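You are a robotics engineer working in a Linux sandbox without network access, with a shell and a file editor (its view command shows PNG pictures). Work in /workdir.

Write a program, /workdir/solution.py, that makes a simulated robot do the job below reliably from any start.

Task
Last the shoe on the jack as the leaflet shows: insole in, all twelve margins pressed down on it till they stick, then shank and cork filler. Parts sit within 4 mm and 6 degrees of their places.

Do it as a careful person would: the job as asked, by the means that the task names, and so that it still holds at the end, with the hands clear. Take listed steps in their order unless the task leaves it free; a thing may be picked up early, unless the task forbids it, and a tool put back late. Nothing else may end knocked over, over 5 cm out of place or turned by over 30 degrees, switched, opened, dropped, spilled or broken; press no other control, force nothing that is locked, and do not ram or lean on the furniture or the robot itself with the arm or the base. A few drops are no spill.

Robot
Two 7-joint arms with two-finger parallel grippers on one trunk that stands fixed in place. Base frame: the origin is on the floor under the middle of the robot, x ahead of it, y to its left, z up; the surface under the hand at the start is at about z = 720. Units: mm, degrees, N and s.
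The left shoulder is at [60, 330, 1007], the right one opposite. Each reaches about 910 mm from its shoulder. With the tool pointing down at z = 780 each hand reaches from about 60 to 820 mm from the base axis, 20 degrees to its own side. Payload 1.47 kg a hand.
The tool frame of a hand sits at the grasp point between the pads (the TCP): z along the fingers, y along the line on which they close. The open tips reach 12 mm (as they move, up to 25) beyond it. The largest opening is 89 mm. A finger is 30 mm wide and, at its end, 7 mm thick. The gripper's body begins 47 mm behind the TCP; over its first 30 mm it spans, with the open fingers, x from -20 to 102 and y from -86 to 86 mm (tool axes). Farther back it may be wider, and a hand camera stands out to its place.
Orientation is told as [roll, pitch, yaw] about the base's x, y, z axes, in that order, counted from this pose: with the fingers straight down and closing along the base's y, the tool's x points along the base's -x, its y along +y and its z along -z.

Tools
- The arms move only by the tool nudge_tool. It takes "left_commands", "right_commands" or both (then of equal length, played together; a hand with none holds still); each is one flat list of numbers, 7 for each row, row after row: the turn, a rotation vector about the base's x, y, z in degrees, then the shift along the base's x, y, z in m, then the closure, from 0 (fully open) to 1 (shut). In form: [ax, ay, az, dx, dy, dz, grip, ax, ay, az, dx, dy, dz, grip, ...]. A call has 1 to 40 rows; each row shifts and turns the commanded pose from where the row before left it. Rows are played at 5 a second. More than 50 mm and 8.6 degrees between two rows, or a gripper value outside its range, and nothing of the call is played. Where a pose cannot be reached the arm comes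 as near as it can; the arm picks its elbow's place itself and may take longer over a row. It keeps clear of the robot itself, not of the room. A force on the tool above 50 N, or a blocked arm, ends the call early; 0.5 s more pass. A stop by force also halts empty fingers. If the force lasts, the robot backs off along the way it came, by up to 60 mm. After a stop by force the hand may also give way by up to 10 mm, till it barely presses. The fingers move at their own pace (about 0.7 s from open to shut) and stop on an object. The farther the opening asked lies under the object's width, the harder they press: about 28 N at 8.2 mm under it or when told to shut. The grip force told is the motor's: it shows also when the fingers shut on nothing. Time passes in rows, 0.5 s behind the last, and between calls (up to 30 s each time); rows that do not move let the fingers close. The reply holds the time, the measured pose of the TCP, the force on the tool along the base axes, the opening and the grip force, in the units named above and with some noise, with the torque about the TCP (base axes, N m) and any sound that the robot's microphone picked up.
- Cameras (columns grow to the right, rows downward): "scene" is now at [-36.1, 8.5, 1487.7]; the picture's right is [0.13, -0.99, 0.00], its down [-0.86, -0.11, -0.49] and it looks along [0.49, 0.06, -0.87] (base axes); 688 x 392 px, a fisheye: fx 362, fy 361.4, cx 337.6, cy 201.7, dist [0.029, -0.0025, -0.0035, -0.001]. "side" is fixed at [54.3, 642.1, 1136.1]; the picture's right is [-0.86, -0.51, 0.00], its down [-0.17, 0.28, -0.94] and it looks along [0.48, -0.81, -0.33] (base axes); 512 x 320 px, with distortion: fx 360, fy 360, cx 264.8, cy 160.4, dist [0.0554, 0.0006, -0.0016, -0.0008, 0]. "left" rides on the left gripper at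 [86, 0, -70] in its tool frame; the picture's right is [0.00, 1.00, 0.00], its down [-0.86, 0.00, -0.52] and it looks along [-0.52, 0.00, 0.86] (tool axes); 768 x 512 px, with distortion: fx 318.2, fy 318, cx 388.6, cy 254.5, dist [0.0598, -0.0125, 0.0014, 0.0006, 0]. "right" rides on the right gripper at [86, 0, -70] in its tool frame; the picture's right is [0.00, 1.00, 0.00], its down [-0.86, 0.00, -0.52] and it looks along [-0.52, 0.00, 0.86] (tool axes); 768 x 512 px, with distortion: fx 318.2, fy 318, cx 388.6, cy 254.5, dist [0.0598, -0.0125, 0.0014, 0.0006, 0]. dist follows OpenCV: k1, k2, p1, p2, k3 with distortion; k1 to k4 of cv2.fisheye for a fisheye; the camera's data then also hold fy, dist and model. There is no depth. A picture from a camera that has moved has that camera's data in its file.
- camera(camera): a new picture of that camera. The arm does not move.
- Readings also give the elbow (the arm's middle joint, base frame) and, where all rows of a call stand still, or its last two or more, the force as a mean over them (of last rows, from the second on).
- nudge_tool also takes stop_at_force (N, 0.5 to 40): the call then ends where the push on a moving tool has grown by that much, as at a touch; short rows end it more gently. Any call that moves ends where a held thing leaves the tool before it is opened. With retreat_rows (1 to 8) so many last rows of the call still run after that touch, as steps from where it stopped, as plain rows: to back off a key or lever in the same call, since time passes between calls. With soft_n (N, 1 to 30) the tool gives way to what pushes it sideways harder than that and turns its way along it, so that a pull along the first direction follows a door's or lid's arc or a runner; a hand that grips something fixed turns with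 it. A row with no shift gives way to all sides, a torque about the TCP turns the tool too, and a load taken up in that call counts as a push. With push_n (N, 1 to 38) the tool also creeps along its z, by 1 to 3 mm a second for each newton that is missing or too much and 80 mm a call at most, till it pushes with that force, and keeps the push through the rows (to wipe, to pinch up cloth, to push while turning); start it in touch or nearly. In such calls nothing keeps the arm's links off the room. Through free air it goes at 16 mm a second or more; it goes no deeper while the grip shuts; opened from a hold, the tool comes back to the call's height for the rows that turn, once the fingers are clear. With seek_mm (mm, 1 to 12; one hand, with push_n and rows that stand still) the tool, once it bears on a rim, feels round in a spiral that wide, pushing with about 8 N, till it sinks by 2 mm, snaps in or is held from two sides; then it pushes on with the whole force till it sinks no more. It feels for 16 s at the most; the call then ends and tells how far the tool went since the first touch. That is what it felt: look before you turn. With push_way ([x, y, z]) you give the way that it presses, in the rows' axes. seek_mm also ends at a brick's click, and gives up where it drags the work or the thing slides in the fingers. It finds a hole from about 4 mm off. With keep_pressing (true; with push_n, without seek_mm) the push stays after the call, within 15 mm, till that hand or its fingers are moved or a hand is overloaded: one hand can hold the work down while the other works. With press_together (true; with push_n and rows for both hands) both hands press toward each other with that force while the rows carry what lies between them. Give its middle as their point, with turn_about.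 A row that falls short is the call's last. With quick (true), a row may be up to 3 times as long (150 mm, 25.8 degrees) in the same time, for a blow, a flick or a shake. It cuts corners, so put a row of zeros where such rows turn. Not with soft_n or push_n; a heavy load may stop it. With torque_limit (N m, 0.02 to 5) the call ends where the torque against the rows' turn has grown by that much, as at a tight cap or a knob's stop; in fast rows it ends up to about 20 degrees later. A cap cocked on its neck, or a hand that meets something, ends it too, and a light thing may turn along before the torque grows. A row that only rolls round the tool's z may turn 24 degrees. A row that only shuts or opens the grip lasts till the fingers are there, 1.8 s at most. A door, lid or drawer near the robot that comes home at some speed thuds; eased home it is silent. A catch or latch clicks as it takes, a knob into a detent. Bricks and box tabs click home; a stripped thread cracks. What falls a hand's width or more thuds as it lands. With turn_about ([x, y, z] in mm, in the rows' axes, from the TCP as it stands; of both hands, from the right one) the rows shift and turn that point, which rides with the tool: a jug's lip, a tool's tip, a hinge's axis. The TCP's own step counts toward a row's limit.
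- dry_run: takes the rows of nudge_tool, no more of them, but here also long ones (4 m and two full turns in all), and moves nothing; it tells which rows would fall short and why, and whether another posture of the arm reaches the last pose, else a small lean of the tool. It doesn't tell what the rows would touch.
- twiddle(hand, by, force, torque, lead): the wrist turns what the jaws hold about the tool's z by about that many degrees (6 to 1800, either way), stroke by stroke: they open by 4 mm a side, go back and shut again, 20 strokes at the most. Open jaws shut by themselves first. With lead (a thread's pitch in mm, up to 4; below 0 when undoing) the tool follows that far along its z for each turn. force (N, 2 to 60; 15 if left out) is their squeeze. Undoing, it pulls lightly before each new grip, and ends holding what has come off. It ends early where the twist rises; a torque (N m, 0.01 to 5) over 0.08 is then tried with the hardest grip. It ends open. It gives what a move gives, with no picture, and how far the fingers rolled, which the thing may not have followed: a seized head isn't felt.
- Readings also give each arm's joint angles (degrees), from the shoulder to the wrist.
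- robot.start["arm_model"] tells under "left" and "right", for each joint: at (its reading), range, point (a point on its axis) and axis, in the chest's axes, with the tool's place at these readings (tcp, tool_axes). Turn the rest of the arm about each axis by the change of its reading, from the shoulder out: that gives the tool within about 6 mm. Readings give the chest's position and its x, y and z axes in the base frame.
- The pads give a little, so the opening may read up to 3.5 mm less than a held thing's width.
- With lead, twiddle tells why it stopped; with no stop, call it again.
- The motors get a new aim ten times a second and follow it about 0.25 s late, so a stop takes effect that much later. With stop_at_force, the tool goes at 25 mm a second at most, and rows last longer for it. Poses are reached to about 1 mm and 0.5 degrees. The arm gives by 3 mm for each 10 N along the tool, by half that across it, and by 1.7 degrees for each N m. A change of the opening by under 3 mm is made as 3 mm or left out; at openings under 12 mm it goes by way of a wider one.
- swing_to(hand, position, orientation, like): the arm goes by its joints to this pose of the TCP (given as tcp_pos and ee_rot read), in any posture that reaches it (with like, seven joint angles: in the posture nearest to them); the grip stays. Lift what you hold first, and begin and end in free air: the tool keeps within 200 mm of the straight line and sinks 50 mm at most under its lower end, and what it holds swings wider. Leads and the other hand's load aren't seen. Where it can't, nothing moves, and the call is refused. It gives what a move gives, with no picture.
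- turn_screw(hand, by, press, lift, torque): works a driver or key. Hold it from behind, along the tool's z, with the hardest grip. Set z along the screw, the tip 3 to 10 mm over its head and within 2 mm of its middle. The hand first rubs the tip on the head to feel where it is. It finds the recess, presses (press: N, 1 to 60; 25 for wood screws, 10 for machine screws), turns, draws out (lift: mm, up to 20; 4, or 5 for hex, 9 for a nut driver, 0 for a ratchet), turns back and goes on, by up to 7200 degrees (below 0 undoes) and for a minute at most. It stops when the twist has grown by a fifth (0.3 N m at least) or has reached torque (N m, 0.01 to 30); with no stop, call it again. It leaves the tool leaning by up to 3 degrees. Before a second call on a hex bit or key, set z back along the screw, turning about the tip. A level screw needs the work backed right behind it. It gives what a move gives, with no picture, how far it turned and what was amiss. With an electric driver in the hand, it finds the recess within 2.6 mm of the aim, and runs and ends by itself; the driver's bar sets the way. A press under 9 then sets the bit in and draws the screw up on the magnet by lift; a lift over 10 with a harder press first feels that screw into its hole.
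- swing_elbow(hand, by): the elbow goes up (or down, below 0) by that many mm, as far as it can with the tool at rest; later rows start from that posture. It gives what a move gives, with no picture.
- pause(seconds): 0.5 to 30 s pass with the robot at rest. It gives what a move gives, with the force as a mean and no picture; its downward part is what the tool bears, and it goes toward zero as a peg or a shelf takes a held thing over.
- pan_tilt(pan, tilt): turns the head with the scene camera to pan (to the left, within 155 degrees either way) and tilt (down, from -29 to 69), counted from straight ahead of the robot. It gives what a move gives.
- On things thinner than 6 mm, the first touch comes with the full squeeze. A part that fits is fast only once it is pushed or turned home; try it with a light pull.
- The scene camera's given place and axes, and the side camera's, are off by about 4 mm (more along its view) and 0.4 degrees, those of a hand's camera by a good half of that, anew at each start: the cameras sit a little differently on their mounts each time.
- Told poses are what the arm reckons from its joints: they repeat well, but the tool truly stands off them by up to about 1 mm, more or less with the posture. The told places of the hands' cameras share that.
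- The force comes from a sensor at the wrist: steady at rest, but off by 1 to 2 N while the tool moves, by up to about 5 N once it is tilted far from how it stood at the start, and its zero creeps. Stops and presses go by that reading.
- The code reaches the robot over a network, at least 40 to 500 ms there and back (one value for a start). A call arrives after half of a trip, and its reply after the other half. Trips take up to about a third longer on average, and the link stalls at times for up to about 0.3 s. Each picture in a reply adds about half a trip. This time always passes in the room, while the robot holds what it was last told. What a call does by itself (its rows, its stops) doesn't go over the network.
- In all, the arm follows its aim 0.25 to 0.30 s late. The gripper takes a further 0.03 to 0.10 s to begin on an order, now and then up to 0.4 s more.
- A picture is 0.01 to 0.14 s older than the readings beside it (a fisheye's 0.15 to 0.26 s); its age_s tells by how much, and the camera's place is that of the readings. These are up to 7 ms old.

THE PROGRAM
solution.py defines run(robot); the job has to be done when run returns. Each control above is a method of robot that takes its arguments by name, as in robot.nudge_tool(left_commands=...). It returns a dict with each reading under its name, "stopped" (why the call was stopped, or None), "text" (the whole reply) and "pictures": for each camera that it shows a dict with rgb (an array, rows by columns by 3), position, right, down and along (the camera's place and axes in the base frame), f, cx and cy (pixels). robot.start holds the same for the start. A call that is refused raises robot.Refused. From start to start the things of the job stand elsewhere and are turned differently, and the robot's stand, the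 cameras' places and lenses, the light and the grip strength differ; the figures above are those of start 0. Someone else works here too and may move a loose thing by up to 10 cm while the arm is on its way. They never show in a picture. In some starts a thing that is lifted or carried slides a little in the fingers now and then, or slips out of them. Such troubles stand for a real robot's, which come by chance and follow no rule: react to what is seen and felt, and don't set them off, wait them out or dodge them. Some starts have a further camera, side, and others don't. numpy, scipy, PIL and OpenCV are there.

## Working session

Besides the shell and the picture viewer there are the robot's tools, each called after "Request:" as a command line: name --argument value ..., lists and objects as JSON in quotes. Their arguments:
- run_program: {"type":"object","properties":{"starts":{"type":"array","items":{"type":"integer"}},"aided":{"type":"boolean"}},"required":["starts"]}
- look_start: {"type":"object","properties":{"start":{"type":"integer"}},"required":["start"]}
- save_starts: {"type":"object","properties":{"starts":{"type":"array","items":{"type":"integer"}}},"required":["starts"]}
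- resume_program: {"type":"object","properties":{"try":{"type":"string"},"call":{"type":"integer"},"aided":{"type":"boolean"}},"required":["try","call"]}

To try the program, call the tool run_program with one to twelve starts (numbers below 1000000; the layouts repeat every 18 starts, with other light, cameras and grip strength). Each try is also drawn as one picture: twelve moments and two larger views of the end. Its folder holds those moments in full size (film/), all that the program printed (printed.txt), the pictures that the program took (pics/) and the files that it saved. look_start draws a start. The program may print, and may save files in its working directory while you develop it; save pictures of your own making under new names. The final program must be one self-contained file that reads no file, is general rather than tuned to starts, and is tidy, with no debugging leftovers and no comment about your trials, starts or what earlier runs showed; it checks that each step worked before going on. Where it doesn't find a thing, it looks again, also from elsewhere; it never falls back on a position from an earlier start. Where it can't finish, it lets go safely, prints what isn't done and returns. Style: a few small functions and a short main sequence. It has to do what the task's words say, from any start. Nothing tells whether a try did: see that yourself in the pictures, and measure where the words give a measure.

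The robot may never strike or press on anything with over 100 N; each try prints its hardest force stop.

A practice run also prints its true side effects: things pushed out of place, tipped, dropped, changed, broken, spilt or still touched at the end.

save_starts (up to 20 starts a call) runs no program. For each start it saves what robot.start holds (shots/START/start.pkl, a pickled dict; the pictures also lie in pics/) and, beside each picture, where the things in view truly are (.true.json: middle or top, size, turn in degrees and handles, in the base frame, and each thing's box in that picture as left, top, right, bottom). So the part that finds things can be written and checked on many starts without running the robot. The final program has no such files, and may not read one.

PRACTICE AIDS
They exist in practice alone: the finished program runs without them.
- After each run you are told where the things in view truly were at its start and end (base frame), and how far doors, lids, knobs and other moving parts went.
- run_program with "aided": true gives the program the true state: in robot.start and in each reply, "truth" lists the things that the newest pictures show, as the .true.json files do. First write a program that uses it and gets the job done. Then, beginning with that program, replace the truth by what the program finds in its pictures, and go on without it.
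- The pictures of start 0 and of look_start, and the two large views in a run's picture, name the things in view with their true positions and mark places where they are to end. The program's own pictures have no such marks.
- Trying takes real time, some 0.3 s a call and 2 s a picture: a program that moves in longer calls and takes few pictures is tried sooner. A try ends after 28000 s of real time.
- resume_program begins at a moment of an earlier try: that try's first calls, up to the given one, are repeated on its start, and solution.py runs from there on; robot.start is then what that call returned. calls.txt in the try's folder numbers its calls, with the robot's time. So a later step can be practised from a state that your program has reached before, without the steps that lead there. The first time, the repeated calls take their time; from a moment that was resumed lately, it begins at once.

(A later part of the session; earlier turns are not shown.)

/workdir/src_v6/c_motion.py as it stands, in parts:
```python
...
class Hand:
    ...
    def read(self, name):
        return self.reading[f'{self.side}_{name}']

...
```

```bash
cd /workdir; cat src/a_head.py src/b_vision.py src/c_motion.py src/d_task.py > /tmp/s.py; python3 -m pyflakes /tmp/s.py 2>&1 | head; awk 'length>108{print FILENAME": "FNR": "length}' src/*.py; python3 - <<'EOF'
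import ast,re,collections
src=open('/tmp/s.py').read();t=ast.parse(src)
names=[n.name for n in ast.walk(t) if isinstance(n,(ast.FunctionDef,ast.ClassDef))]+[x.id for n in t.body if isinstance(n,ast.Assign) for tg in n.targets for x in ast.walk(tg) if isinstance(x,ast.Name)]
for n in names:
    if len(re.findall(r'\b'+n+r'\b',src))<2: print('unused',n)
L=sorted(((n.end_lineno-n.lineno+1,n.name) for n in ast.walk(t) if isinstance(n,ast.FunctionDef)),reverse=True);print(len(L),L[:14])
EOF
```

```text
python3.13: No module named pyflakes
src/a_head.py: 74: 109
src/c_motion.py: 130: 110
src/d_task.py: 83: 112
src/d_task.py: 144: 116
src/d_task.py: 175: 111
src/d_task.py: 177: 109
src/d_task.py: 247: 114
src/d_task.py: 340: 110
104 [(32, 'pick'), (23, 'take'), (22, 'fold'), (21, 'hand_over'), (19, 'plan'), (18, 'fit_edges'), (17, 'search'), (17, 'fit_mount'), (16, 'locate'), (15, 'settle'), (15, 'put'), (15, 'project'), (14, 'can_slide'), (13, 'slides')]
```

Request:
run_program --starts '[50004,50005,50006,50007,50008,50009,50010,50011,50012,50013,50014,50015]'

```text
start 50004: the program ran to its end; ended at 426 s after 231 calls; force stops 0; side effects: none; picture: runs/042_start50004/film.png
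truly, at the start (base frame, mm): riveted insole board middle [416.0, 130.0, 754.0], turned -17.0 degrees; wooden shank middle [392.0, -185.0, 752.0], turned 19.0 degrees; cork filler middle [531.0, -138.0, 752.0], turned 19.0 degrees; jack shoe inner waist margin middle [443.0, 7.0, 848.0], turned to 102.0 degrees (shut 0.0, open 102.0); jack shoe inner ball margin middle [512.0, 22.0, 849.0], turned to 102.0 degrees (shut 0.0, open 102.0); jack shoe inner quarter margin middle [379.0, 9.0, 847.0], turned to 102.0 degrees (shut 0.0, open 102.0); jack shoe inner toe margin middle [575.0, 14.0, 847.0], turned to 102.0 degrees (shut 0.0, open 102.0); jack shoe inner heel corner margin middle [334.0, 6.0, 847.0], turned to 102.0 degrees (shut 0.0, open 102.0); jack shoe outer waist margin middle [443.0, -65.0, 847.0], turned to 102.0 degrees (shut 0.0, open 102.0); jack shoe outer quarter margin middle [378.0, -61.0, 846.0], turned to 102.0 degrees (shut 0.0, open 102.0); jack shoe outer ball margin middle [514.0, -74.0, 848.0], turned to 102.0 degrees (shut 0.0, open 102.0); jack shoe heel back margin middle [316.0, -25.0, 847.0], turned to 102.0 degrees (shut 0.0, open 102.0); jack shoe outer heel corner margin middle [334.0, -55.0, 847.0], turned to 102.0 degrees (shut 0.0, open 102.0); jack shoe toe tip margin middle [608.0, -22.0, 846.0], turned to 102.0 degrees (shut 0.0, open 102.0); jack shoe outer toe margin middle [575.0, -59.0, 847.0], turned to 102.0 degrees (shut 0.0, open 102.0); insole rest middle [416.0, 131.0, 735.0], turned -17.0 degrees
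truly, at the end (base frame, mm): riveted insole board middle [462.0, -27.0, 838.0], turned 0.0 degrees; wooden shank middle [426.0, -28.0, 839.0], turned 0.0 degrees; cork filler middle [536.0, -27.0, 839.0], turned 0.0 degrees; jack shoe outer quarter margin middle [379.0, -49.0, 839.0], turned to 0.5 degrees (shut 0.0, open 102.0); jack shoe outer heel corner margin middle [341.0, -43.0, 839.0], turned to 0.5 degrees (shut 0.0, open 102.0); jack shoe outer waist margin middle [444.0, -52.0, 839.0], turned to 0.5 degrees (shut 0.0, open 102.0); jack shoe heel back margin middle [330.0, -25.0, 839.0], turned to 0.5 degrees (shut 0.0, open 102.0); filler rest middle [466.0, -165.0, 735.0], turned 20.0 degrees; insole rest middle [417.0, 131.0, 735.0], turned -17.0 degrees; jack shoe inner heel corner margin middle [341.0, -7.0, 839.0], turned to 0.5 degrees (shut 0.0, open 102.0); jack shoe outer ball margin middle [514.0, -60.0, 839.0], turned to 0.5 degrees (shut 0.0, open 102.0); jack shoe inner quarter margin middle [378.0, -4.0, 839.0], turned to 0.5 degrees (shut 0.0, open 102.0); jack shoe inner waist margin middle [444.0, -7.0, 839.0], turned to 0.5 degrees (shut 0.0, open 102.0); lasted black shoe middle [565.0, 590.0, 786.0], turned -90.0 degrees; jack shoe outer toe margin middle [570.0, -47.0, 839.0], turned to 0.5 degrees (shut 0.0, open 102.0); jack shoe inner ball margin middle [515.0, 7.0, 839.0], turned to 0.5 degrees (shut 0.0, open 102.0)
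truly, parts that move: jack shoe inner waist margin turns from 0 (shut) to 102 (open) degrees: 102 at the start, -0 to 106.8 on the way, 0.5 at the end; jack shoe inner ball margin turns from 0 (shut) to 102 (open) degrees: 102 at the start, -0 to 102 on the way, 0.5 at the end; jack shoe inner quarter margin turns from 0 (shut) to 102 (open) degrees: 102 at the start, -0 to 102 on the way, 0.5 at the end; jack shoe inner toe margin turns from 0 (shut) to 102 (open) degrees: 102 at the start, -0 to 102 on the way, 0.5 at the end; jack shoe inner heel corner margin turns from 0 (shut) to 102 (open) degrees: 102 at the start, -0 to 102 on the way, 0.5 at the end; jack shoe outer waist margin turns from 0 (shut) to 102 (open) degrees: 102 at the start, -0 to 106.6 on the way, 0.5 at the end; jack shoe outer quarter margin turns from 0 (shut) to 102 (open) degrees: 102 at the start, -0 to 102 on the way, 0.5 at the end; jack shoe outer ball margin turns from 0 (shut) to 102 (open) degrees: 102 at the start, -0 to 102 on the way, 0.5 at the end
[]

start 50005: the program ran to its end; ended at 333 s after 217 calls; force stops 0; side effects: none; picture: runs/042_start50005/film.png
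truly, at the start (base frame, mm): riveted insole board middle [428.0, 123.0, 754.0], turned 16.0 degrees; wooden shank middle [321.0, -200.0, 752.0], turned 16.0 degrees; cork filler middle [463.0, -161.0, 752.0], turned 16.0 degrees; jack shoe outer waist margin middle [393.0, -65.0, 847.0], turned to 102.0 degrees (shut 0.0, open 102.0); jack shoe outer ball margin middle [464.0, -74.0, 848.0], turned to 102.0 degrees (shut 0.0, open 102.0); jack shoe outer quarter margin middle [328.0, -61.0, 846.0], turned to 102.0 degrees (shut 0.0, open 102.0); jack shoe inner waist margin middle [393.0, 8.0, 848.0], turned to 102.0 degrees (shut 0.0, open 102.0); jack shoe inner quarter margin middle [329.0, 9.0, 847.0], turned to 102.0 degrees (shut 0.0, open 102.0); jack shoe inner ball margin middle [462.0, 22.0, 849.0], turned to 102.0 degrees (shut 0.0, open 102.0); jack shoe outer toe margin middle [525.0, -58.0, 847.0], turned to 102.0 degrees (shut 0.0, open 102.0); jack shoe outer heel corner margin middle [284.0, -55.0, 847.0], turned to 102.0 degrees (shut 0.0, open 102.0); jack shoe inner heel corner margin middle [284.0, 6.0, 847.0], turned to 102.0 degrees (shut 0.0, open 102.0); jack shoe inner toe margin middle [525.0, 14.0, 847.0], turned to 102.0 degrees (shut 0.0, open 102.0); jack shoe heel back margin middle [266.0, -25.0, 847.0], turned to 102.0 degrees (shut 0.0, open 102.0); filler rest middle [398.0, -178.0, 735.0], turned 16.0 degrees; jack shoe toe tip margin middle [558.0, -22.0, 846.0], turned to 102.0 degrees (shut 0.0, open 102.0)
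truly, at the end (base frame, mm): riveted insole board middle [414.0, -25.0, 838.0], turned 0.0 degrees; wooden shank middle [376.0, -27.0, 839.0], turned 0.0 degrees; cork filler middle [485.0, -25.0, 839.0], turned -1.0 degrees; jack shoe outer quarter margin middle [329.0, -48.0, 839.0], turned to 0.5 degrees (shut 0.0, open 102.0); filler rest middle [398.0, -178.0, 735.0], turned 16.0 degrees; jack shoe outer waist margin middle [394.0, -52.0, 839.0], turned to 0.5 degrees (shut 0.0, open 102.0); jack shoe outer heel corner margin middle [291.0, -43.0, 839.0], turned to 0.5 degrees (shut 0.0, open 102.0); jack shoe outer ball margin middle [464.0, -59.0, 839.0], turned to 0.5 degrees (shut 0.0, open 102.0); jack shoe heel back margin middle [280.0, -25.0, 839.0], turned to 0.5 degrees (shut 0.0, open 102.0); lasted black shoe middle [515.0, 590.0, 786.0], turned -90.0 degrees; jack shoe inner heel corner margin middle [291.0, -7.0, 839.0], turned to 0.5 degrees (shut 0.0, open 102.0); insole rest middle [428.0, 123.0, 735.0], turned 15.0 degrees; jack shoe inner quarter margin middle [328.0, -4.0, 839.0], turned to 0.5 degrees (shut 0.0, open 102.0); jack shoe inner waist margin middle [394.0, -7.0, 839.0], turned to 0.5 degrees (shut 0.0, open 102.0); jack shoe outer toe margin middle [520.0, -47.0, 839.0], turned to 0.5 degrees (shut 0.0, open 102.0); jack shoe inner ball margin middle [465.0, 7.0, 839.0], turned to 0.5 degrees (shut 0.0, open 102.0)
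truly, parts that move: jack shoe outer waist margin turns from 0 (shut) to 102 (open) degrees: 102 at the start, -0 to 116 on the way, 0.5 at the end; jack shoe outer ball margin turns from 0 (shut) to 102 (open) degrees: 102 at the start, -0 to 102 on the way, 0.5 at the end; jack shoe outer quarter margin turns from 0 (shut) to 102 (open) degrees: 102 at the start, -0 to 102 on the way, 0.5 at the end; jack shoe inner waist margin turns from 0 (shut) to 102 (open) degrees: 102 at the start, -0 to 112.7 on the way, 0.5 at the end; jack shoe inner quarter margin turns from 0 (shut) to 102 (open) degrees: 102 at the start, -0 to 102 on the way, 0.5 at the end; jack shoe inner ball margin turns from 0 (shut) to 102 (open) degrees: 102 at the start, -0 to 102 on the way, 0.5 at the end; jack shoe outer toe margin turns from 0 (shut) to 102 (open) degrees: 102 at the start, -0 to 102 on the way, 0.5 at the end; jack shoe outer heel corner margin turns from 0 (shut) to 102 (open) degrees: 102 at the start, -0 to 102 on the way, 0.5 at the end
[]

start 50006: the program ran to its end; ended at 355 s after 231 calls; force stops 0; side effects: none; picture: runs/042_start50006/film.png
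truly, at the start (base frame, mm): riveted insole board middle [376.0, 118.0, 754.0], turned 16.0 degrees; wooden shank middle [309.0, -188.0, 752.0], turned 0.0 degrees; cork filler middle [456.0, -189.0, 752.0], turned 0.0 degrees; jack shoe inner waist margin middle [393.0, -42.0, 848.0], turned to 102.0 degrees (shut 0.0, open 102.0); jack shoe inner ball margin middle [462.0, -28.0, 849.0], turned to 102.0 degrees (shut 0.0, open 102.0); jack shoe inner quarter margin middle [329.0, -41.0, 847.0], turned to 102.0 degrees (shut 0.0, open 102.0); jack shoe inner heel corner margin middle [284.0, -44.0, 847.0], turned to 102.0 degrees (shut 0.0, open 102.0); jack shoe outer waist margin middle [393.0, -115.0, 847.0], turned to 102.0 degrees (shut 0.0, open 102.0); jack shoe inner toe margin middle [525.0, -36.0, 847.0], turned to 102.0 degrees (shut 0.0, open 102.0); jack shoe outer quarter margin middle [329.0, -111.0, 846.0], turned to 102.0 degrees (shut 0.0, open 102.0); jack shoe outer ball margin middle [464.0, -124.0, 848.0], turned to 102.0 degrees (shut 0.0, open 102.0); jack shoe heel back margin middle [266.0, -75.0, 847.0], turned to 102.0 degrees (shut 0.0, open 102.0); jack shoe outer heel corner margin middle [284.0, -105.0, 847.0], turned to 102.0 degrees (shut 0.0, open 102.0); jack shoe toe tip margin middle [558.0, -72.0, 846.0], turned to 102.0 degrees (shut 0.0, open 102.0); jack shoe outer toe margin middle [525.0, -108.0, 847.0], turned to 102.0 degrees (shut 0.0, open 102.0); insole rest middle [375.0, 119.0, 735.0], turned 16.0 degrees
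truly, at the end (base frame, mm): riveted insole board middle [411.0, -76.0, 838.0], turned -1.0 degrees; wooden shank middle [374.0, -77.0, 839.0], turned -1.0 degrees; cork filler middle [485.0, -75.0, 839.0], turned 1.0 degrees; jack shoe outer quarter margin middle [329.0, -98.0, 839.0], turned to 0.5 degrees (shut 0.0, open 102.0); jack shoe outer waist margin middle [394.0, -102.0, 839.0], turned to 0.5 degrees (shut 0.0, open 102.0); jack shoe outer heel corner margin middle [291.0, -93.0, 839.0], turned to 0.5 degrees (shut 0.0, open 102.0); jack shoe outer ball margin middle [464.0, -109.0, 839.0], turned to 0.5 degrees (shut 0.0, open 102.0); jack shoe heel back margin middle [280.0, -75.0, 839.0], turned to 0.5 degrees (shut 0.0, open 102.0); filler rest middle [391.0, -200.0, 735.0], turned -1.0 degrees; jack shoe inner heel corner margin middle [291.0, -57.0, 839.0], turned to 0.5 degrees (shut 0.0, open 102.0); jack shoe inner quarter margin middle [328.0, -54.0, 839.0], turned to 0.5 degrees (shut 0.0, open 102.0); jack shoe inner waist margin middle [394.0, -57.0, 839.0], turned to 0.5 degrees (shut 0.0, open 102.0); lasted black shoe middle [515.0, 540.0, 786.0], turned -90.0 degrees; jack shoe outer toe margin middle [520.0, -97.0, 839.0], turned to 0.5 degrees (shut 0.0, open 102.0); jack shoe inner ball margin middle [465.0, -43.0, 839.0], turned to 0.5 degrees (shut 0.0, open 102.0); insole rest middle [375.0, 119.0, 735.0], turned 15.0 degrees
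truly, parts that move: jack shoe inner waist margin turns from 0 (shut) to 102 (open) degrees: 102 at the start, -0 to 103.4 on the way, 0.5 at the end; jack shoe inner ball margin turns from 0 (shut) to 102 (open) degrees: 102 at the start, -0 to 102 on the way, 0.5 at the end; jack shoe inner quarter margin turns from 0 (shut) to 102 (open) degrees: 102 at the start, -0 to 102 on the way, 0.5 at the end; jack shoe inner heel corner margin turns from 0 (shut) to 102 (open) degrees: 102 at the start, -0 to 102 on the way, 0.5 at the end; jack shoe outer waist margin turns from 0 (shut) to 102 (open) degrees: 102 at the start, -0 to 105.6 on the way, 0.5 at the end; jack shoe inner toe margin turns from 0 (shut) to 102 (open) degrees: 102 at the start, -0 to 102 on the way, 0.5 at the end; jack shoe outer quarter margin turns from 0 (shut) to 102 (open) degrees: 102 at the start, -0 to 102 on the way, 0.5 at the end; jack shoe outer ball margin turns from 0 (shut) to 102 (open) degrees: 102 at the start, -0 to 102 on the way, 0.5 at the end
[]

start 50007: the program ran to its end; ended at 327 s after 217 calls; force stops 0; side effects: none; picture: runs/042_start50007/film.png
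truly, at the start (base frame, mm): riveted insole board middle [388.0, 123.0, 754.0], turned -12.0 degrees; wooden shank middle [390.0, -208.0, 752.0], turned -20.0 degrees; cork filler middle [527.0, -260.0, 752.0], turned -20.0 degrees; jack shoe inner ball margin middle [462.0, -28.0, 849.0], turned to 102.0 degrees (shut 0.0, open 102.0); jack shoe inner toe margin middle [525.0, -36.0, 847.0], turned to 102.0 degrees (shut 0.0, open 102.0); jack shoe inner waist margin middle [393.0, -42.0, 848.0], turned to 102.0 degrees (shut 0.0, open 102.0); jack shoe inner quarter margin middle [329.0, -41.0, 847.0], turned to 102.0 degrees (shut 0.0, open 102.0); jack shoe toe tip margin middle [558.0, -72.0, 846.0], turned to 102.0 degrees (shut 0.0, open 102.0); jack shoe outer toe margin middle [525.0, -108.0, 847.0], turned to 102.0 degrees (shut 0.0, open 102.0); jack shoe outer ball margin middle [464.0, -124.0, 848.0], turned to 102.0 degrees (shut 0.0, open 102.0); jack shoe outer waist margin middle [393.0, -115.0, 847.0], turned to 102.0 degrees (shut 0.0, open 102.0); jack shoe inner heel corner margin middle [284.0, -44.0, 847.0], turned to 102.0 degrees (shut 0.0, open 102.0); jack shoe outer quarter margin middle [329.0, -111.0, 846.0], turned to 102.0 degrees (shut 0.0, open 102.0); jack shoe heel back margin middle [266.0, -75.0, 847.0], turned to 102.0 degrees (shut 0.0, open 102.0); jack shoe outer heel corner margin middle [284.0, -105.0, 847.0], turned to 102.0 degrees (shut 0.0, open 102.0); insole rest middle [388.0, 124.0, 735.0], turned -12.0 degrees
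truly, at the end (base frame, mm): riveted insole board middle [413.0, -74.0, 838.0], turned 0.0 degrees; wooden shank middle [376.0, -76.0, 839.0], turned 0.0 degrees; cork filler middle [485.0, -75.0, 839.0], turned -1.0 degrees; jack shoe outer quarter margin middle [329.0, -98.0, 839.0], turned to 0.5 degrees (shut 0.0, open 102.0); jack shoe outer waist margin middle [394.0, -102.0, 839.0], turned to 0.5 degrees (shut 0.0, open 102.0); jack shoe outer heel corner margin middle [291.0, -93.0, 839.0], turned to 0.5 degrees (shut 0.0, open 102.0); jack shoe outer ball margin middle [464.0, -109.0, 839.0], turned to 0.5 degrees (shut 0.0, open 102.0); jack shoe heel back margin middle [280.0, -75.0, 839.0], turned to 0.5 degrees (shut 0.0, open 102.0); jack shoe inner heel corner margin middle [291.0, -57.0, 839.0], turned to 0.5 degrees (shut 0.0, open 102.0); jack shoe inner quarter margin middle [328.0, -54.0, 839.0], turned to 0.5 degrees (shut 0.0, open 102.0); filler rest middle [465.0, -236.0, 735.0], turned -20.0 degrees; jack shoe inner waist margin middle [394.0, -57.0, 839.0], turned to 0.5 degrees (shut 0.0, open 102.0); lasted black shoe middle [515.0, 540.0, 786.0], turned -90.0 degrees; jack shoe outer toe margin middle [520.0, -97.0, 839.0], turned to 0.5 degrees (shut 0.0, open 102.0); jack shoe inner ball margin middle [465.0, -43.0, 839.0], turned to 0.5 degrees (shut 0.0, open 102.0); insole rest middle [388.0, 124.0, 735.0], turned -12.0 degrees
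truly, parts that move: jack shoe inner ball margin turns from 0 (shut) to 102 (open) degrees: 102 at the start, -0 to 102 on the way, 0.5 at the end; jack shoe inner toe margin turns from 0 (shut) to 102 (open) degrees: 102 at the start, -0 to 102 on the way, 0.5 at the end; jack shoe inner waist margin turns from 0 (shut) to 102 (open) degrees: 102 at the start, -0 to 114.9 on the way, 0.5 at the end; jack shoe inner quarter margin turns from 0 (shut) to 102 (open) degrees: 102 at the start, -0 to 102 on the way, 0.5 at the end; jack shoe toe tip margin turns from 0 (shut) to 102 (open) degrees: 102 at the start, -0 to 102 on the way, 0.5 at the end; jack shoe outer toe margin turns from 0 (shut) to 102 (open) degrees: 102 at the start, -0 to 102 on the way, 0.5 at the end; jack shoe outer ball margin turns from 0 (shut) to 102 (open) degrees: 102 at the start, -0 to 102 on the way, 0.5 at the end; jack shoe outer waist margin turns from 0 (shut) to 102 (open) degrees: 102 at the start, -0 to 115.1 on the way, 0.5 at the end
[]

start 50008: the program ran to its end; ended at 437 s after 262 calls; force stops 0; side effects: none; picture: runs/042_start50008/film.png
truly, at the start (base frame, mm): riveted insole board middle [496.0, 140.0, 754.0], turned 27.0 degrees; wooden shank middle [529.0, -75.0, 752.0], turned -21.0 degrees; cork filler middle [666.0, -129.0, 752.0], turned -21.0 degrees; jack shoe inner heel corner margin middle [434.0, 56.0, 847.0], turned to 102.0 degrees (shut 0.0, open 102.0); jack shoe inner quarter margin middle [479.0, 60.0, 847.0], turned to 102.0 degrees (shut 0.0, open 102.0); jack shoe heel back margin middle [416.0, 25.0, 847.0], turned to 102.0 degrees (shut 0.0, open 102.0); jack shoe inner waist margin middle [543.0,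 58.0, 848.0], turned to 102.0 degrees (shut 0.0, open 102.0); jack shoe outer heel corner margin middle [434.0, -5.0, 847.0], turned to 102.0 degrees (shut 0.0, open 102.0); jack shoe outer quarter margin middle [478.0, -11.0, 846.0], turned to 102.0 degrees (shut 0.0, open 102.0); jack shoe inner ball margin middle [612.0, 72.0, 849.0], turned to 102.0 degrees (shut 0.0, open 102.0); jack shoe outer waist margin middle [543.0, -15.0, 847.0], turned to 102.0 degrees (shut 0.0, open 102.0); jack shoe outer ball margin middle [614.0, -24.0, 848.0], turned to 102.0 degrees (shut 0.0, open 102.0); insole rest middle [496.0, 141.0, 735.0], turned 27.0 degrees; jack shoe inner toe margin middle [675.0, 64.0, 847.0], turned to 102.0 degrees (shut 0.0, open 102.0); jack shoe outer toe margin middle [675.0, -8.0, 847.0], turned to 102.0 degrees (shut 0.0, open 102.0); filler rest middle [603.0, -104.0, 735.0], turned -21.0 degrees
truly, at the end (base frame, mm): riveted insole board middle [562.0, 26.0, 838.0], turned 0.0 degrees; wooden shank middle [525.0, 24.0, 839.0], turned 0.0 degrees; cork filler middle [635.0, 25.0, 839.0], turned 0.0 degrees; jack shoe inner heel corner margin middle [441.0, 43.0, 839.0], turned to 0.5 degrees (shut 0.0, open 102.0); jack shoe inner quarter margin middle [478.0, 46.0, 839.0], turned to 0.5 degrees (shut 0.0, open 102.0); jack shoe heel back margin middle [430.0, 25.0, 839.0], turned to 0.5 degrees (shut 0.0, open 102.0); jack shoe outer heel corner margin middle [441.0, 7.0, 839.0], turned to 0.5 degrees (shut 0.0, open 102.0); insole rest middle [496.0, 141.0, 735.0], turned 27.0 degrees; jack shoe inner waist margin middle [544.0, 43.0, 839.0], turned to 0.5 degrees (shut 0.0, open 102.0); jack shoe outer quarter margin middle [479.0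, 2.0, 839.0], turned to 0.5 degrees (shut 0.0, open 102.0)
truly, parts that move: jack shoe inner heel corner margin turns from 0 (shut) to 102 (open) degrees: 102 at the start, -0 to 102 on the way, 0.5 at the end; jack shoe inner quarter margin turns from 0 (shut) to 102 (open) degrees: 102 at the start, -0 to 102 on the way, 0.5 at the end; jack shoe heel back margin turns from 0 (shut) to 102 (open) degrees: 102 at the start, -0 to 102 on the way, 0.5 at the end; jack shoe inner waist margin turns from 0 (shut) to 102 (open) degrees: 102 at the start, -0 to 117.7 on the way, 0.5 at the end; jack shoe outer heel corner margin turns from 0 (shut) to 102 (open) degrees: 102 at the start, -0 to 102 on the way, 0.5 at the end; jack shoe outer quarter margin turns from 0 (shut) to 102 (open) degrees: 102 at the start, -0 to 102 on the way, 0.5 at the end; jack shoe inner ball margin turns from 0 (shut) to 102 (open) degrees: 102 at the start, -0 to 102 on the way, 0.5 at the end; jack shoe outer waist margin turns from 0 (shut) to 102 (open) degrees: 102 at the start, -0 to 114.9 on the way, 0.5 at the end
[]

start 50009: the program ran to its end; ended at 425 s after 232 calls; force stops 0; side effects: none; picture: runs/042_start50009/film.png
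truly, at the start (base frame, mm): riveted insole board middle [466.0, 224.0, 754.0], turned -22.0 degrees; wooden shank middle [323.0, 6.0, 752.0], turned -28.0 degrees; cork filler middle [452.0, -63.0, 752.0], turned -28.0 degrees; jack shoe inner quarter margin middle [379.0, 109.0, 847.0], turned to 102.0 degrees (shut 0.0, open 102.0); jack shoe inner waist margin middle [443.0, 107.0, 848.0], turned to 102.0 degrees (shut 0.0, open 102.0); jack shoe inner heel corner margin middle [334.0, 106.0, 847.0], turned to 102.0 degrees (shut 0.0, open 102.0); jack shoe outer quarter margin middle [378.0, 39.0, 846.0], turned to 102.0 degrees (shut 0.0, open 102.0); jack shoe outer waist margin middle [443.0, 35.0, 847.0], turned to 102.0 degrees (shut 0.0, open 102.0); jack shoe outer heel corner margin middle [334.0, 45.0, 847.0], turned to 102.0 degrees (shut 0.0, open 102.0); jack shoe inner ball margin middle [512.0, 122.0, 849.0], turned to 102.0 degrees (shut 0.0, open 102.0); jack shoe heel back margin middle [316.0, 75.0, 847.0], turned to 102.0 degrees (shut 0.0, open 102.0); jack shoe outer ball margin middle [514.0, 26.0, 848.0], turned to 102.0 degrees (shut 0.0, open 102.0); jack shoe inner toe margin middle [575.0, 114.0, 847.0], turned to 102.0 degrees (shut 0.0, open 102.0); jack shoe outer toe margin middle [575.0, 41.0, 847.0], turned to 102.0 degrees (shut 0.0, open 102.0); insole rest middle [466.0, 224.0, 735.0], turned -22.0 degrees; jack shoe toe tip margin middle [608.0, 78.0, 846.0], turned to 102.0 degrees (shut 0.0, open 102.0)
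truly, at the end (base frame, mm): riveted insole board middle [463.0, 76.0, 838.0], turned 0.0 degrees; wooden shank middle [427.0, 73.0, 839.0], turned 0.0 degrees; cork filler middle [535.0, 74.0, 839.0], turned 0.0 degrees; jack shoe inner heel corner margin middle [341.0, 93.0, 839.0], turned to 0.5 degrees (shut 0.0, open 102.0); jack shoe inner quarter margin middle [378.0, 96.0, 839.0], turned to 0.5 degrees (shut 0.0, open 102.0); jack shoe heel back margin middle [330.0, 75.0, 839.0], turned to 0.5 degrees (shut 0.0, open 102.0); jack shoe inner waist margin middle [444.0, 93.0, 839.0], turned to 0.5 degrees (shut 0.0, open 102.0); jack shoe outer heel corner margin middle [341.0, 57.0, 839.0], turned to 0.5 degrees (shut 0.0, open 102.0); jack shoe outer quarter margin middle [379.0, 51.0, 839.0], turned to 0.5 degrees (shut 0.0, open 102.0); insole rest middle [466.0, 225.0, 735.0], turned -22.0 degrees; jack shoe inner ball margin middle [515.0, 107.0, 839.0], turned to 0.5 degrees (shut 0.0, open 102.0); jack shoe outer waist margin middle [444.0, 48.0, 839.0], turned to 0.5 degrees (shut 0.0, open 102.0); jack shoe inner toe margin middle [570.0, 102.0, 839.0], turned to 0.5 degrees (shut 0.0, open 102.0); jack shoe outer ball margin middle [514.0, 40.0, 839.0], turned to 0.5 degrees (shut 0.0, open 102.0); jack shoe toe tip margin middle [596.0, 78.0, 839.0], turned to 0.5 degrees (shut 0.0, open 102.0); jack shoe outer toe margin middle [570.0, 53.0, 839.0], turned to 0.5 degrees (shut 0.0, open 102.0)
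truly, parts that move: jack shoe inner quarter margin turns from 0 (shut) to 102 (open) degrees: 102 at the start, -0 to 102 on the way, 0.5 at the end; jack shoe inner waist margin turns from 0 (shut) to 102 (open) degrees: 102 at the start, -0 to 116.8 on the way, 0.5 at the end; jack shoe inner heel corner margin turns from 0 (shut) to 102 (open) degrees: 102 at the start, -0 to 102 on the way, 0.5 at the end; jack shoe outer quarter margin turns from 0 (shut) to 102 (open) degrees: 102 at the start, -0 to 102 on the way, 0.5 at the end; jack shoe outer waist margin turns from 0 (shut) to 102 (open) degrees: 102 at the start, -0 to 113.5 on the way, 0.5 at the end; jack shoe outer heel corner margin turns from 0 (shut) to 102 (open) degrees: 102 at the start, -0 to 102 on the way, 0.5 at the end; jack shoe inner ball margin turns from 0 (shut) to 102 (open) degrees: 102 at the start, -0 to 102 on the way, 0.5 at the end; jack shoe heel back margin turns from 0 (shut) to 102 (open) degrees: 102 at the start, -0 to 102 on the way, 0.5 at the end
[]

start 50010: the program ran to its end; ended at 401 s after 231 calls; force stops 0; side effects: none; picture: runs/042_start50010/film.png
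truly, at the start (base frame, mm): riveted insole board middle [417.0, 139.0, 754.0], turned -27.0 degrees; wooden shank middle [350.0, -152.0, 752.0], turned 4.0 degrees; cork filler middle [496.0, -141.0, 752.0], turned 4.0 degrees; jack shoe outer ball margin middle [464.0, -74.0, 848.0], turned to 102.0 degrees (shut 0.0, open 102.0); jack shoe outer waist margin middle [393.0, -65.0, 847.0], turned to 102.0 degrees (shut 0.0, open 102.0); jack shoe inner ball margin middle [462.0, 22.0, 849.0], turned to 102.0 degrees (shut 0.0, open 102.0); jack shoe outer quarter margin middle [328.0, -61.0, 846.0], turned to 102.0 degrees (shut 0.0, open 102.0); jack shoe inner waist margin middle [393.0, 8.0, 848.0], turned to 102.0 degrees (shut 0.0, open 102.0); jack shoe inner toe margin middle [525.0, 14.0, 847.0], turned to 102.0 degrees (shut 0.0, open 102.0); jack shoe outer toe margin middle [525.0, -58.0, 847.0], turned to 102.0 degrees (shut 0.0, open 102.0); jack shoe outer heel corner margin middle [284.0, -55.0, 847.0], turned to 102.0 degrees (shut 0.0, open 102.0); jack shoe inner quarter margin middle [329.0, 9.0, 847.0], turned to 102.0 degrees (shut 0.0, open 102.0); jack shoe inner heel corner margin middle [284.0, 6.0, 847.0], turned to 102.0 degrees (shut 0.0, open 102.0); jack shoe toe tip margin middle [558.0, -22.0, 846.0], turned to 102.0 degrees (shut 0.0, open 102.0); jack shoe heel back margin middle [266.0, -25.0, 847.0], turned to 102.0 degrees (shut 0.0, open 102.0); filler rest middle [430.0, -146.0, 735.0], turned 4.0 degrees
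truly, at the end (base frame, mm): riveted insole board middle [413.0, -24.0, 838.0], turned 0.0 degrees; wooden shank middle [377.0, -27.0, 839.0], turned 0.0 degrees; cork filler middle [486.0, -26.0, 839.0], turned 0.0 degrees; jack shoe outer quarter margin middle [329.0, -48.0, 839.0], turned to 0.5 degrees (shut 0.0, open 102.0); jack shoe outer waist margin middle [394.0, -52.0, 839.0], turned to 0.5 degrees (shut 0.0, open 102.0); jack shoe outer heel corner margin middle [291.0, -43.0, 839.0], turned to 0.5 degrees (shut 0.0, open 102.0); jack shoe outer ball margin middle [464.0, -59.0, 839.0], turned to 0.5 degrees (shut 0.0, open 102.0); filler rest middle [431.0, -154.0, 735.0], turned 3.0 degrees; jack shoe heel back margin middle [280.0, -25.0, 839.0], turned to 0.5 degrees (shut 0.0, open 102.0); insole rest middle [418.0, 139.0, 735.0], turned -27.0 degrees; lasted black shoe middle [515.0, 590.0, 786.0], turned -90.0 degrees; jack shoe inner heel corner margin middle [291.0, -7.0, 839.0], turned to 0.5 degrees (shut 0.0, open 102.0); jack shoe inner quarter margin middle [328.0, -4.0, 839.0], turned to 0.5 degrees (shut 0.0, open 102.0); jack shoe inner waist margin middle [394.0, -7.0, 839.0], turned to 0.5 degrees (shut 0.0, open 102.0); jack shoe outer toe margin middle [520.0, -47.0, 839.0], turned to 0.5 degrees (shut 0.0, open 102.0); jack shoe inner ball margin middle [465.0, 7.0, 839.0], turned to 0.5 degrees (shut 0.0, open 102.0)
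truly, parts that move: jack shoe outer ball margin turns from 0 (shut) to 102 (open) degrees: 102 at the start, -0 to 102 on the way, 0.5 at the end; jack shoe outer waist margin turns from 0 (shut) to 102 (open) degrees: 102 at the start, -0 to 115.6 on the way, 0.5 at the end; jack shoe inner ball margin turns from 0 (shut) to 102 (open) degrees: 102 at the start, -0 to 102 on the way, 0.5 at the end; jack shoe outer quarter margin turns from 0 (shut) to 102 (open) degrees: 102 at the start, -0 to 102 on the way, 0.5 at the end; jack shoe inner waist margin turns from 0 (shut) to 102 (open) degrees: 102 at the start, -0 to 114.6 on the way, 0.5 at the end; jack shoe inner toe margin turns from 0 (shut) to 102 (open) degrees: 102 at the start, -0 to 102 on the way, 0.5 at the end; jack shoe outer toe margin turns from 0 (shut) to 102 (open) degrees: 102 at the start, -0 to 102 on the way, 0.5 at the end; jack shoe outer heel corner margin turns from 0 (shut) to 102 (open) degrees: 102 at the start, -0 to 102 on the way, 0.5 at the end
[]

start 50011: the program ran to its end; ended at 427 s after 256 calls; force stops 0; side effects: none; picture: runs/042_start50011/film.png
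truly, at the start (base frame, mm): riveted insole board middle [731.0, 107.0, 754.0], turned -30.0 degrees; wooden shank middle [475.0, -101.0, 752.0], turned -16.0 degrees; cork filler middle [616.0, -143.0, 752.0], turned -16.0 degrees; jack shoe heel back margin middle [524.0, 77.0, 847.0], turned to 102.0 degrees (shut 0.0, open 102.0); jack shoe outer heel corner margin middle [515.0, 43.0, 847.0], turned to 102.0 degrees (shut 0.0, open 102.0); jack shoe outer ball margin middle [629.0, -98.0, 848.0], turned to 102.0 degrees (shut 0.0, open 102.0); jack shoe outer waist margin middle [585.0, -41.0, 847.0], turned to 102.0 degrees (shut 0.0, open 102.0); jack shoe inner heel corner margin middle [558.0, 86.0, 847.0], turned to 102.0 degrees (shut 0.0, open 102.0); jack shoe outer quarter margin middle [543.0, 7.0, 846.0], turned to 102.0 degrees (shut 0.0, open 102.0); jack shoe outer toe margin middle [684.0, -130.0, 847.0], turned to 102.0 degrees (shut 0.0, open 102.0); jack shoe inner quarter margin middle [593.0, 57.0, 847.0], turned to 102.0 degrees (shut 0.0, open 102.0); filler rest middle [552.0, -124.0, 735.0], turned -16.0 degrees; jack shoe inner waist margin middle [637.0, 10.0, 848.0], turned to 102.0 degrees (shut 0.0, open 102.0); jack shoe toe tip margin middle [732.0, -128.0, 846.0], turned to 102.0 degrees (shut 0.0, open 102.0); jack shoe inner ball margin middle [696.0, -29.0, 849.0], turned to 102.0 degrees (shut 0.0, open 102.0); jack shoe inner toe margin middle [735.0, -79.0, 847.0], turned to 102.0 degrees (shut 0.0, open 102.0)
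truly, at the end (base frame, mm): riveted insole board middle [627.0, -27.0, 838.0], turned -45.0 degrees; wooden shank middle [600.0, -2.0, 839.0], turned -45.0 degrees; cork filler middle [679.0, -77.0, 839.0], turned -45.0 degrees; jack shoe heel back margin middle [534.0, 67.0, 839.0], turned to 0.5 degrees (shut 0.0, open 102.0); jack shoe inner heel corner margin middle [554.0, 72.0, 839.0], turned to 0.5 degrees (shut 0.0, open 102.0); jack shoe outer heel corner margin middle [528.0, 46.0, 839.0], turned to 0.5 degrees (shut 0.0, open 102.0); filler rest middle [524.0, -129.0, 735.0], turned -16.0 degrees
truly, parts that move: jack shoe heel back margin turns from 0 (shut) to 102 (open) degrees: 102 at the start, -0 to 102 on the way, 0.5 at the end; jack shoe outer heel corner margin turns from 0 (shut) to 102 (open) degrees: 102 at the start, -0 to 102.6 on the way, 0.5 at the end; jack shoe outer ball margin turns from 0 (shut) to 102 (open) degrees: 102 at the start, -0 to 102 on the way, 0.5 at the end; jack shoe outer waist margin turns from 0 (shut) to 102 (open) degrees: 102 at the start, -0 to 102 on the way, 0.5 at the end; jack shoe inner heel corner margin turns from 0 (shut) to 102 (open) degrees: 102 at the start, -0 to 102.2 on the way, 0.5 at the end; jack shoe outer quarter margin turns from 0 (shut) to 102 (open) degrees: 102 at the start, -0 to 102 on the way, 0.5 at the end; jack shoe outer toe margin turns from 0 (shut) to 102 (open) degrees: 102 at the start, -0 to 102 on the way, 0.5 at the end; jack shoe inner quarter margin turns from 0 (shut) to 102 (open) degrees: 102 at the start, -0 to 102 on the way, 0.5 at the end
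[]

start 50012: the program ran to its end; ended at 436 s after 226 calls; force stops 0; side effects: none; picture: runs/042_start50012/film.png
truly, at the start (base frame, mm): riveted insole board middle [458.0, 168.0, 754.0], turned -10.0 degrees; wooden shank middle [414.0, -150.0, 752.0], turned -25.0 degrees; cork filler middle [547.0, -213.0, 752.0], turned -25.0 degrees; jack shoe inner quarter margin middle [429.0, 9.0, 847.0], turned to 102.0 degrees (shut 0.0, open 102.0); jack shoe inner waist margin middle [493.0, 8.0, 848.0], turned to 102.0 degrees (shut 0.0, open 102.0); jack shoe inner heel corner margin middle [384.0, 6.0, 847.0], turned to 102.0 degrees (shut 0.0, open 102.0); jack shoe outer quarter margin middle [428.0, -61.0, 846.0], turned to 102.0 degrees (shut 0.0, open 102.0); jack shoe outer heel corner margin middle [384.0, -55.0, 847.0], turned to 102.0 degrees (shut 0.0, open 102.0); jack shoe outer waist margin middle [493.0, -65.0, 847.0], turned to 102.0 degrees (shut 0.0, open 102.0); jack shoe inner ball margin middle [562.0, 22.0, 849.0], turned to 102.0 degrees (shut 0.0, open 102.0); jack shoe heel back margin middle [366.0, -25.0, 847.0], turned to 102.0 degrees (shut 0.0, open 102.0); jack shoe outer ball margin middle [564.0, -74.0, 848.0], turned to 102.0 degrees (shut 0.0, open 102.0); jack shoe inner toe margin middle [625.0, 14.0, 847.0], turned to 102.0 degrees (shut 0.0, open 102.0); filler rest middle [486.0, -184.0, 735.0], turned -25.0 degrees; insole rest middle [458.0, 169.0, 735.0], turned -10.0 degrees; jack shoe outer toe margin middle [625.0, -58.0, 847.0], turned to 102.0 degrees (shut 0.0, open 102.0)
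truly, at the end (base frame, mm): riveted insole board middle [513.0, -25.0, 838.0], turned 0.0 degrees; wooden shank middle [476.0, -27.0, 839.0], turned -1.0 degrees; cork filler middle [584.0, -25.0, 839.0], turned 0.0 degrees; jack shoe outer heel corner margin middle [391.0, -43.0, 839.0], turned to 0.5 degrees (shut 0.0, open 102.0); jack shoe outer quarter margin middle [429.0, -48.0, 839.0], turned to 0.5 degrees (shut 0.0, open 102.0); insole rest middle [459.0, 170.0, 735.0], turned -10.0 degrees; jack shoe heel back margin middle [380.0, -25.0, 839.0], turned to 0.6 degrees (shut 0.0, open 102.0); filler rest middle [486.0, -184.0, 735.0], turned -25.0 degrees; jack shoe outer waist margin middle [494.0, -52.0, 839.0], turned to 0.5 degrees (shut 0.0, open 102.0); jack shoe inner heel corner margin middle [391.0, -7.0, 839.0], turned to 0.5 degrees (shut 0.0, open 102.0); jack shoe inner quarter margin middle [428.0, -4.0, 839.0], turned to 0.5 degrees (shut 0.0, open 102.0); jack shoe outer ball margin middle [564.0, -59.0, 839.0], turned to 0.5 degrees (shut 0.0, open 102.0); jack shoe inner waist margin middle [494.0, -7.0, 839.0], turned to 0.5 degrees (shut 0.0, open 102.0)
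truly, parts that move: jack shoe inner quarter margin turns from 0 (shut) to 102 (open) degrees: 102 at the start, -0 to 102 on the way, 0.5 at the end; jack shoe inner waist margin turns from 0 (shut) to 102 (open) degrees: 102 at the start, -0 to 113.9 on the way, 0.5 at the end; jack shoe inner heel corner margin turns from 0 (shut) to 102 (open) degrees: 102 at the start, -0 to 102 on the way, 0.5 at the end; jack shoe outer quarter margin turns from 0 (shut) to 102 (open) degrees: 102 at the start, -0 to 102 on the way, 0.5 at the end; jack shoe outer heel corner margin turns from 0 (shut) to 102 (open) degrees: 102 at the start, -0 to 102 on the way, 0.5 at the end; jack shoe outer waist margin turns from 0 (shut) to 102 (open) degrees: 102 at the start, -0 to 115.2 on the way, 0.5 at the end; jack shoe inner ball margin turns from 0 (shut) to 102 (open) degrees: 102 at the start, -0 to 102 on the way, 0.5 at the end; jack shoe heel back margin turns from 0 (shut) to 102 (open) degrees: 102 at the start, -0 to 102 on the way, 0.6 at the end
[]

start 50013: the program ran to its end; ended at 415 s after 224 calls; force stops 0; side effects: none; picture: runs/042_start50013/film.png
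truly, at the start (base frame, mm): riveted insole board middle [591.0, 155.0, 754.0], turned -25.0 degrees; wooden shank middle [511.0, -79.0, 752.0], turned -33.0 degrees; cork filler middle [635.0, -160.0, 752.0], turned -33.0 degrees; jack shoe inner heel corner margin middle [434.0, 56.0, 847.0], turned to 102.0 degrees (shut 0.0, open 102.0); jack shoe inner quarter margin middle [479.0, 60.0, 847.0], turned to 102.0 degrees (shut 0.0, open 102.0); jack shoe heel back margin middle [416.0, 25.0, 847.0], turned to 102.0 degrees (shut 0.0, open 102.0); jack shoe inner waist margin middle [543.0, 58.0, 848.0], turned to 102.0 degrees (shut 0.0, open 102.0); jack shoe outer heel corner margin middle [434.0, -5.0, 847.0], turned to 102.0 degrees (shut 0.0, open 102.0); jack shoe outer quarter margin middle [478.0, -11.0, 846.0], turned to 102.0 degrees (shut 0.0, open 102.0); jack shoe outer waist margin middle [543.0, -15.0, 847.0], turned to 102.0 degrees (shut 0.0, open 102.0); jack shoe inner ball margin middle [612.0, 72.0, 849.0], turned to 102.0 degrees (shut 0.0, open 102.0); jack shoe outer ball margin middle [614.0, -24.0, 848.0], turned to 102.0 degrees (shut 0.0, open 102.0); jack shoe inner toe margin middle [675.0, 64.0, 847.0], turned to 102.0 degrees (shut 0.0, open 102.0); jack shoe outer toe margin middle [675.0, -8.0, 847.0], turned to 102.0 degrees (shut 0.0, open 102.0); jack shoe toe tip margin middle [708.0, 28.0, 846.0], turned to 102.0 degrees (shut 0.0, open 102.0); insole rest middle [591.0, 156.0, 735.0], turned -25.0 degrees
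truly, at the end (base frame, mm): riveted insole board middle [563.0, 25.0, 838.0], turned 0.0 degrees; wooden shank middle [526.0, 23.0, 839.0], turned 0.0 degrees; cork filler middle [634.0, 25.0, 839.0], turned 0.0 degrees; jack shoe inner heel corner margin middle [441.0, 43.0, 839.0], turned to 0.5 degrees (shut 0.0, open 102.0); jack shoe inner quarter margin middle [478.0, 46.0, 839.0], turned to 0.5 degrees (shut 0.0, open 102.0); jack shoe heel back margin middle [430.0, 25.0, 839.0], turned to 0.5 degrees (shut 0.0, open 102.0); jack shoe outer heel corner margin middle [441.0, 7.0, 839.0], turned to 0.5 degrees (shut 0.0, open 102.0); jack shoe inner waist margin middle [544.0, 43.0, 839.0], turned to 0.6 degrees (shut 0.0, open 102.0); jack shoe outer quarter margin middle [479.0, 2.0, 839.0], turned to 0.5 degrees (shut 0.0, open 102.0)
truly, parts that move: jack shoe inner heel corner margin turns from 0 (shut) to 102 (open) degrees: 102 at the start, -0 to 102 on the way, 0.5 at the end; jack shoe inner quarter margin turns from 0 (shut) to 102 (open) degrees: 102 at the start, -0 to 102 on the way, 0.5 at the end; jack shoe heel back margin turns from 0 (shut) to 102 (open) degrees: 102 at the start, -0 to 102 on the way, 0.5 at the end; jack shoe inner waist margin turns from 0 (shut) to 102 (open) degrees: 102 at the start, -0 to 109.1 on the way, 0.6 at the end; jack shoe outer heel corner margin turns from 0 (shut) to 102 (open) degrees: 102 at the start, -0 to 102 on the way, 0.5 at the end; jack shoe outer quarter margin turns from 0 (shut) to 102 (open) degrees: 102 at the start, -0 to 102 on the way, 0.5 at the end; jack shoe outer waist margin turns from 0 (shut) to 102 (open) degrees: 102 at the start, -0 to 106.7 on the way, 0.5 at the end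; jack shoe inner ball margin turns from 0 (shut) to 102 (open) degrees: 102 at the start, -0 to 102 on the way, 0.5 at the end
[]

start 50014: the program ran to its end; ended at 394 s after 253 calls; force stops 0; side effects: none; picture: runs/042_start50014/film.png
truly, at the start (base frame, mm): riveted insole board middle [437.0, 177.0, 754.0], turned 14.0 degrees; wooden shank middle [395.0, -124.0, 752.0], turned -19.0 degrees; cork filler middle [533.0, -173.0, 752.0], turned -19.0 degrees; jack shoe inner waist margin middle [443.0, 57.0, 848.0], turned to 102.0 degrees (shut 0.0, open 102.0); jack shoe inner quarter margin middle [379.0, 59.0, 847.0], turned to 102.0 degrees (shut 0.0, open 102.0); jack shoe inner ball margin middle [512.0, 72.0, 849.0], turned to 102.0 degrees (shut 0.0, open 102.0); jack shoe inner heel corner margin middle [334.0, 56.0, 847.0], turned to 102.0 degrees (shut 0.0, open 102.0); jack shoe inner toe margin middle [575.0, 64.0, 847.0], turned to 102.0 degrees (shut 0.0, open 102.0); jack shoe heel back margin middle [316.0, 25.0, 847.0], turned to 102.0 degrees (shut 0.0, open 102.0); jack shoe outer waist margin middle [443.0, -15.0, 847.0], turned to 102.0 degrees (shut 0.0, open 102.0); jack shoe outer quarter margin middle [378.0, -11.0, 846.0], turned to 102.0 degrees (shut 0.0, open 102.0); jack shoe outer heel corner margin middle [334.0, -5.0, 847.0], turned to 102.0 degrees (shut 0.0, open 102.0); jack shoe outer ball margin middle [514.0, -24.0, 848.0], turned to 102.0 degrees (shut 0.0, open 102.0); jack shoe toe tip margin middle [608.0, 28.0, 846.0], turned to 102.0 degrees (shut 0.0, open 102.0); jack shoe outer toe margin middle [575.0, -9.0, 847.0], turned to 102.0 degrees (shut 0.0, open 102.0); insole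 rest middle [437.0, 177.0, 735.0], turned 14.0 degrees
truly, at the end (base frame, mm): riveted insole board middle [462.0, 25.0, 838.0], turned 0.0 degrees; wooden shank middle [425.0, 23.0, 839.0], turned 0.0 degrees; cork filler middle [534.0, 26.0, 840.0], turned 0.0 degrees; jack shoe inner heel corner margin middle [341.0, 43.0, 839.0], turned to 0.5 degrees (shut 0.0, open 102.0); jack shoe inner quarter margin middle [378.0, 46.0, 839.0], turned to 0.5 degrees (shut 0.0, open 102.0); insole rest middle [437.0, 177.0, 735.0], turned 14.0 degrees; jack shoe heel back margin middle [330.0, 25.0, 839.0], turned to 0.5 degrees (shut 0.0, open 102.0); jack shoe inner waist margin middle [444.0, 43.0, 839.0], turned to 0.5 degrees (shut 0.0, open 102.0); filler rest middle [470.0, -151.0, 735.0], turned -19.0 degrees; jack shoe outer heel corner margin middle [341.0, 7.0, 839.0], turned to 0.5 degrees (shut 0.0, open 102.0); jack shoe inner ball margin middle [515.0, 57.0, 839.0], turned to 0.5 degrees (shut 0.0, open 102.0); jack shoe outer quarter margin middle [379.0, 1.0, 839.0], turned to 0.5 degrees (shut 0.0, open 102.0); jack shoe outer waist margin middle [444.0, -2.0, 839.0], turned to 0.5 degrees (shut 0.0, open 102.0); jack shoe inner toe margin middle [570.0, 52.0, 839.0], turned to 0.5 degrees (shut 0.0, open 102.0); jack shoe outer ball margin middle [514.0, -10.0, 839.0], turned to 0.5 degrees (shut 0.0, open 102.0)
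truly, parts that move: jack shoe inner waist margin turns from 0 (shut) to 102 (open) degrees: 102 at the start, -0 to 109.2 on the way, 0.5 at the end; jack shoe inner quarter margin turns from 0 (shut) to 102 (open) degrees: 102 at the start, -0 to 102 on the way, 0.5 at the end; jack shoe inner ball margin turns from 0 (shut) to 102 (open) degrees: 102 at the start, -0 to 102 on the way, 0.5 at the end; jack shoe inner heel corner margin turns from 0 (shut) to 102 (open) degrees: 102 at the start, -0 to 102 on the way, 0.5 at the end; jack shoe inner toe margin turns from 0 (shut) to 102 (open) degrees: 102 at the start, -0 to 102 on the way, 0.5 at the end; jack shoe heel back margin turns from 0 (shut) to 102 (open) degrees: 102 at the start, -0 to 102 on the way, 0.5 at the end; jack shoe outer waist margin turns from 0 (shut) to 102 (open) degrees: 102 at the start, -0 to 105.7 on the way, 0.5 at the end; jack shoe outer quarter margin turns from 0 (shut) to 102 (open) degrees: 102 at the start, -0 to 102 on the way, 0.5 at the end
[]

start 50015: the program ran to its end; ended at 381 s after 231 calls; force stops 0; side effects: none; picture: runs/042_start50015/film.png
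truly, at the start (base frame, mm): riveted insole board middle [348.0, 202.0, 754.0], turned -26.0 degrees; wooden shank middle [333.0, -71.0, 752.0], turned -31.0 degrees; cork filler middle [459.0, -147.0, 752.0], turned -31.0 degrees; jack shoe inner ball margin middle [462.0, 72.0, 849.0], turned to 102.0 degrees (shut 0.0, open 102.0); jack shoe inner waist margin middle [393.0, 57.0, 848.0], turned to 102.0 degrees (shut 0.0, open 102.0); jack shoe outer ball margin middle [464.0, -24.0, 848.0], turned to 102.0 degrees (shut 0.0, open 102.0); jack shoe outer waist margin middle [393.0, -15.0, 847.0], turned to 102.0 degrees (shut 0.0, open 102.0); jack shoe inner toe margin middle [525.0, 64.0, 847.0], turned to 102.0 degrees (shut 0.0, open 102.0); jack shoe inner quarter margin middle [329.0, 59.0, 847.0], turned to 102.0 degrees (shut 0.0, open 102.0); jack shoe outer toe margin middle [525.0, -9.0, 847.0], turned to 102.0 degrees (shut 0.0, open 102.0); jack shoe outer quarter margin middle [328.0, -11.0, 846.0], turned to 102.0 degrees (shut 0.0, open 102.0); jack shoe inner heel corner margin middle [284.0, 56.0, 847.0], turned to 102.0 degrees (shut 0.0, open 102.0); jack shoe toe tip margin middle [558.0, 28.0, 846.0], turned to 102.0 degrees (shut 0.0, open 102.0); jack shoe outer heel corner margin middle [284.0, -5.0, 847.0], turned to 102.0 degrees (shut 0.0, open 102.0); jack shoe heel back margin middle [266.0, 25.0, 847.0], turned to 102.0 degrees (shut 0.0, open 102.0); insole rest middle [349.0, 203.0, 735.0], turned -26.0 degrees
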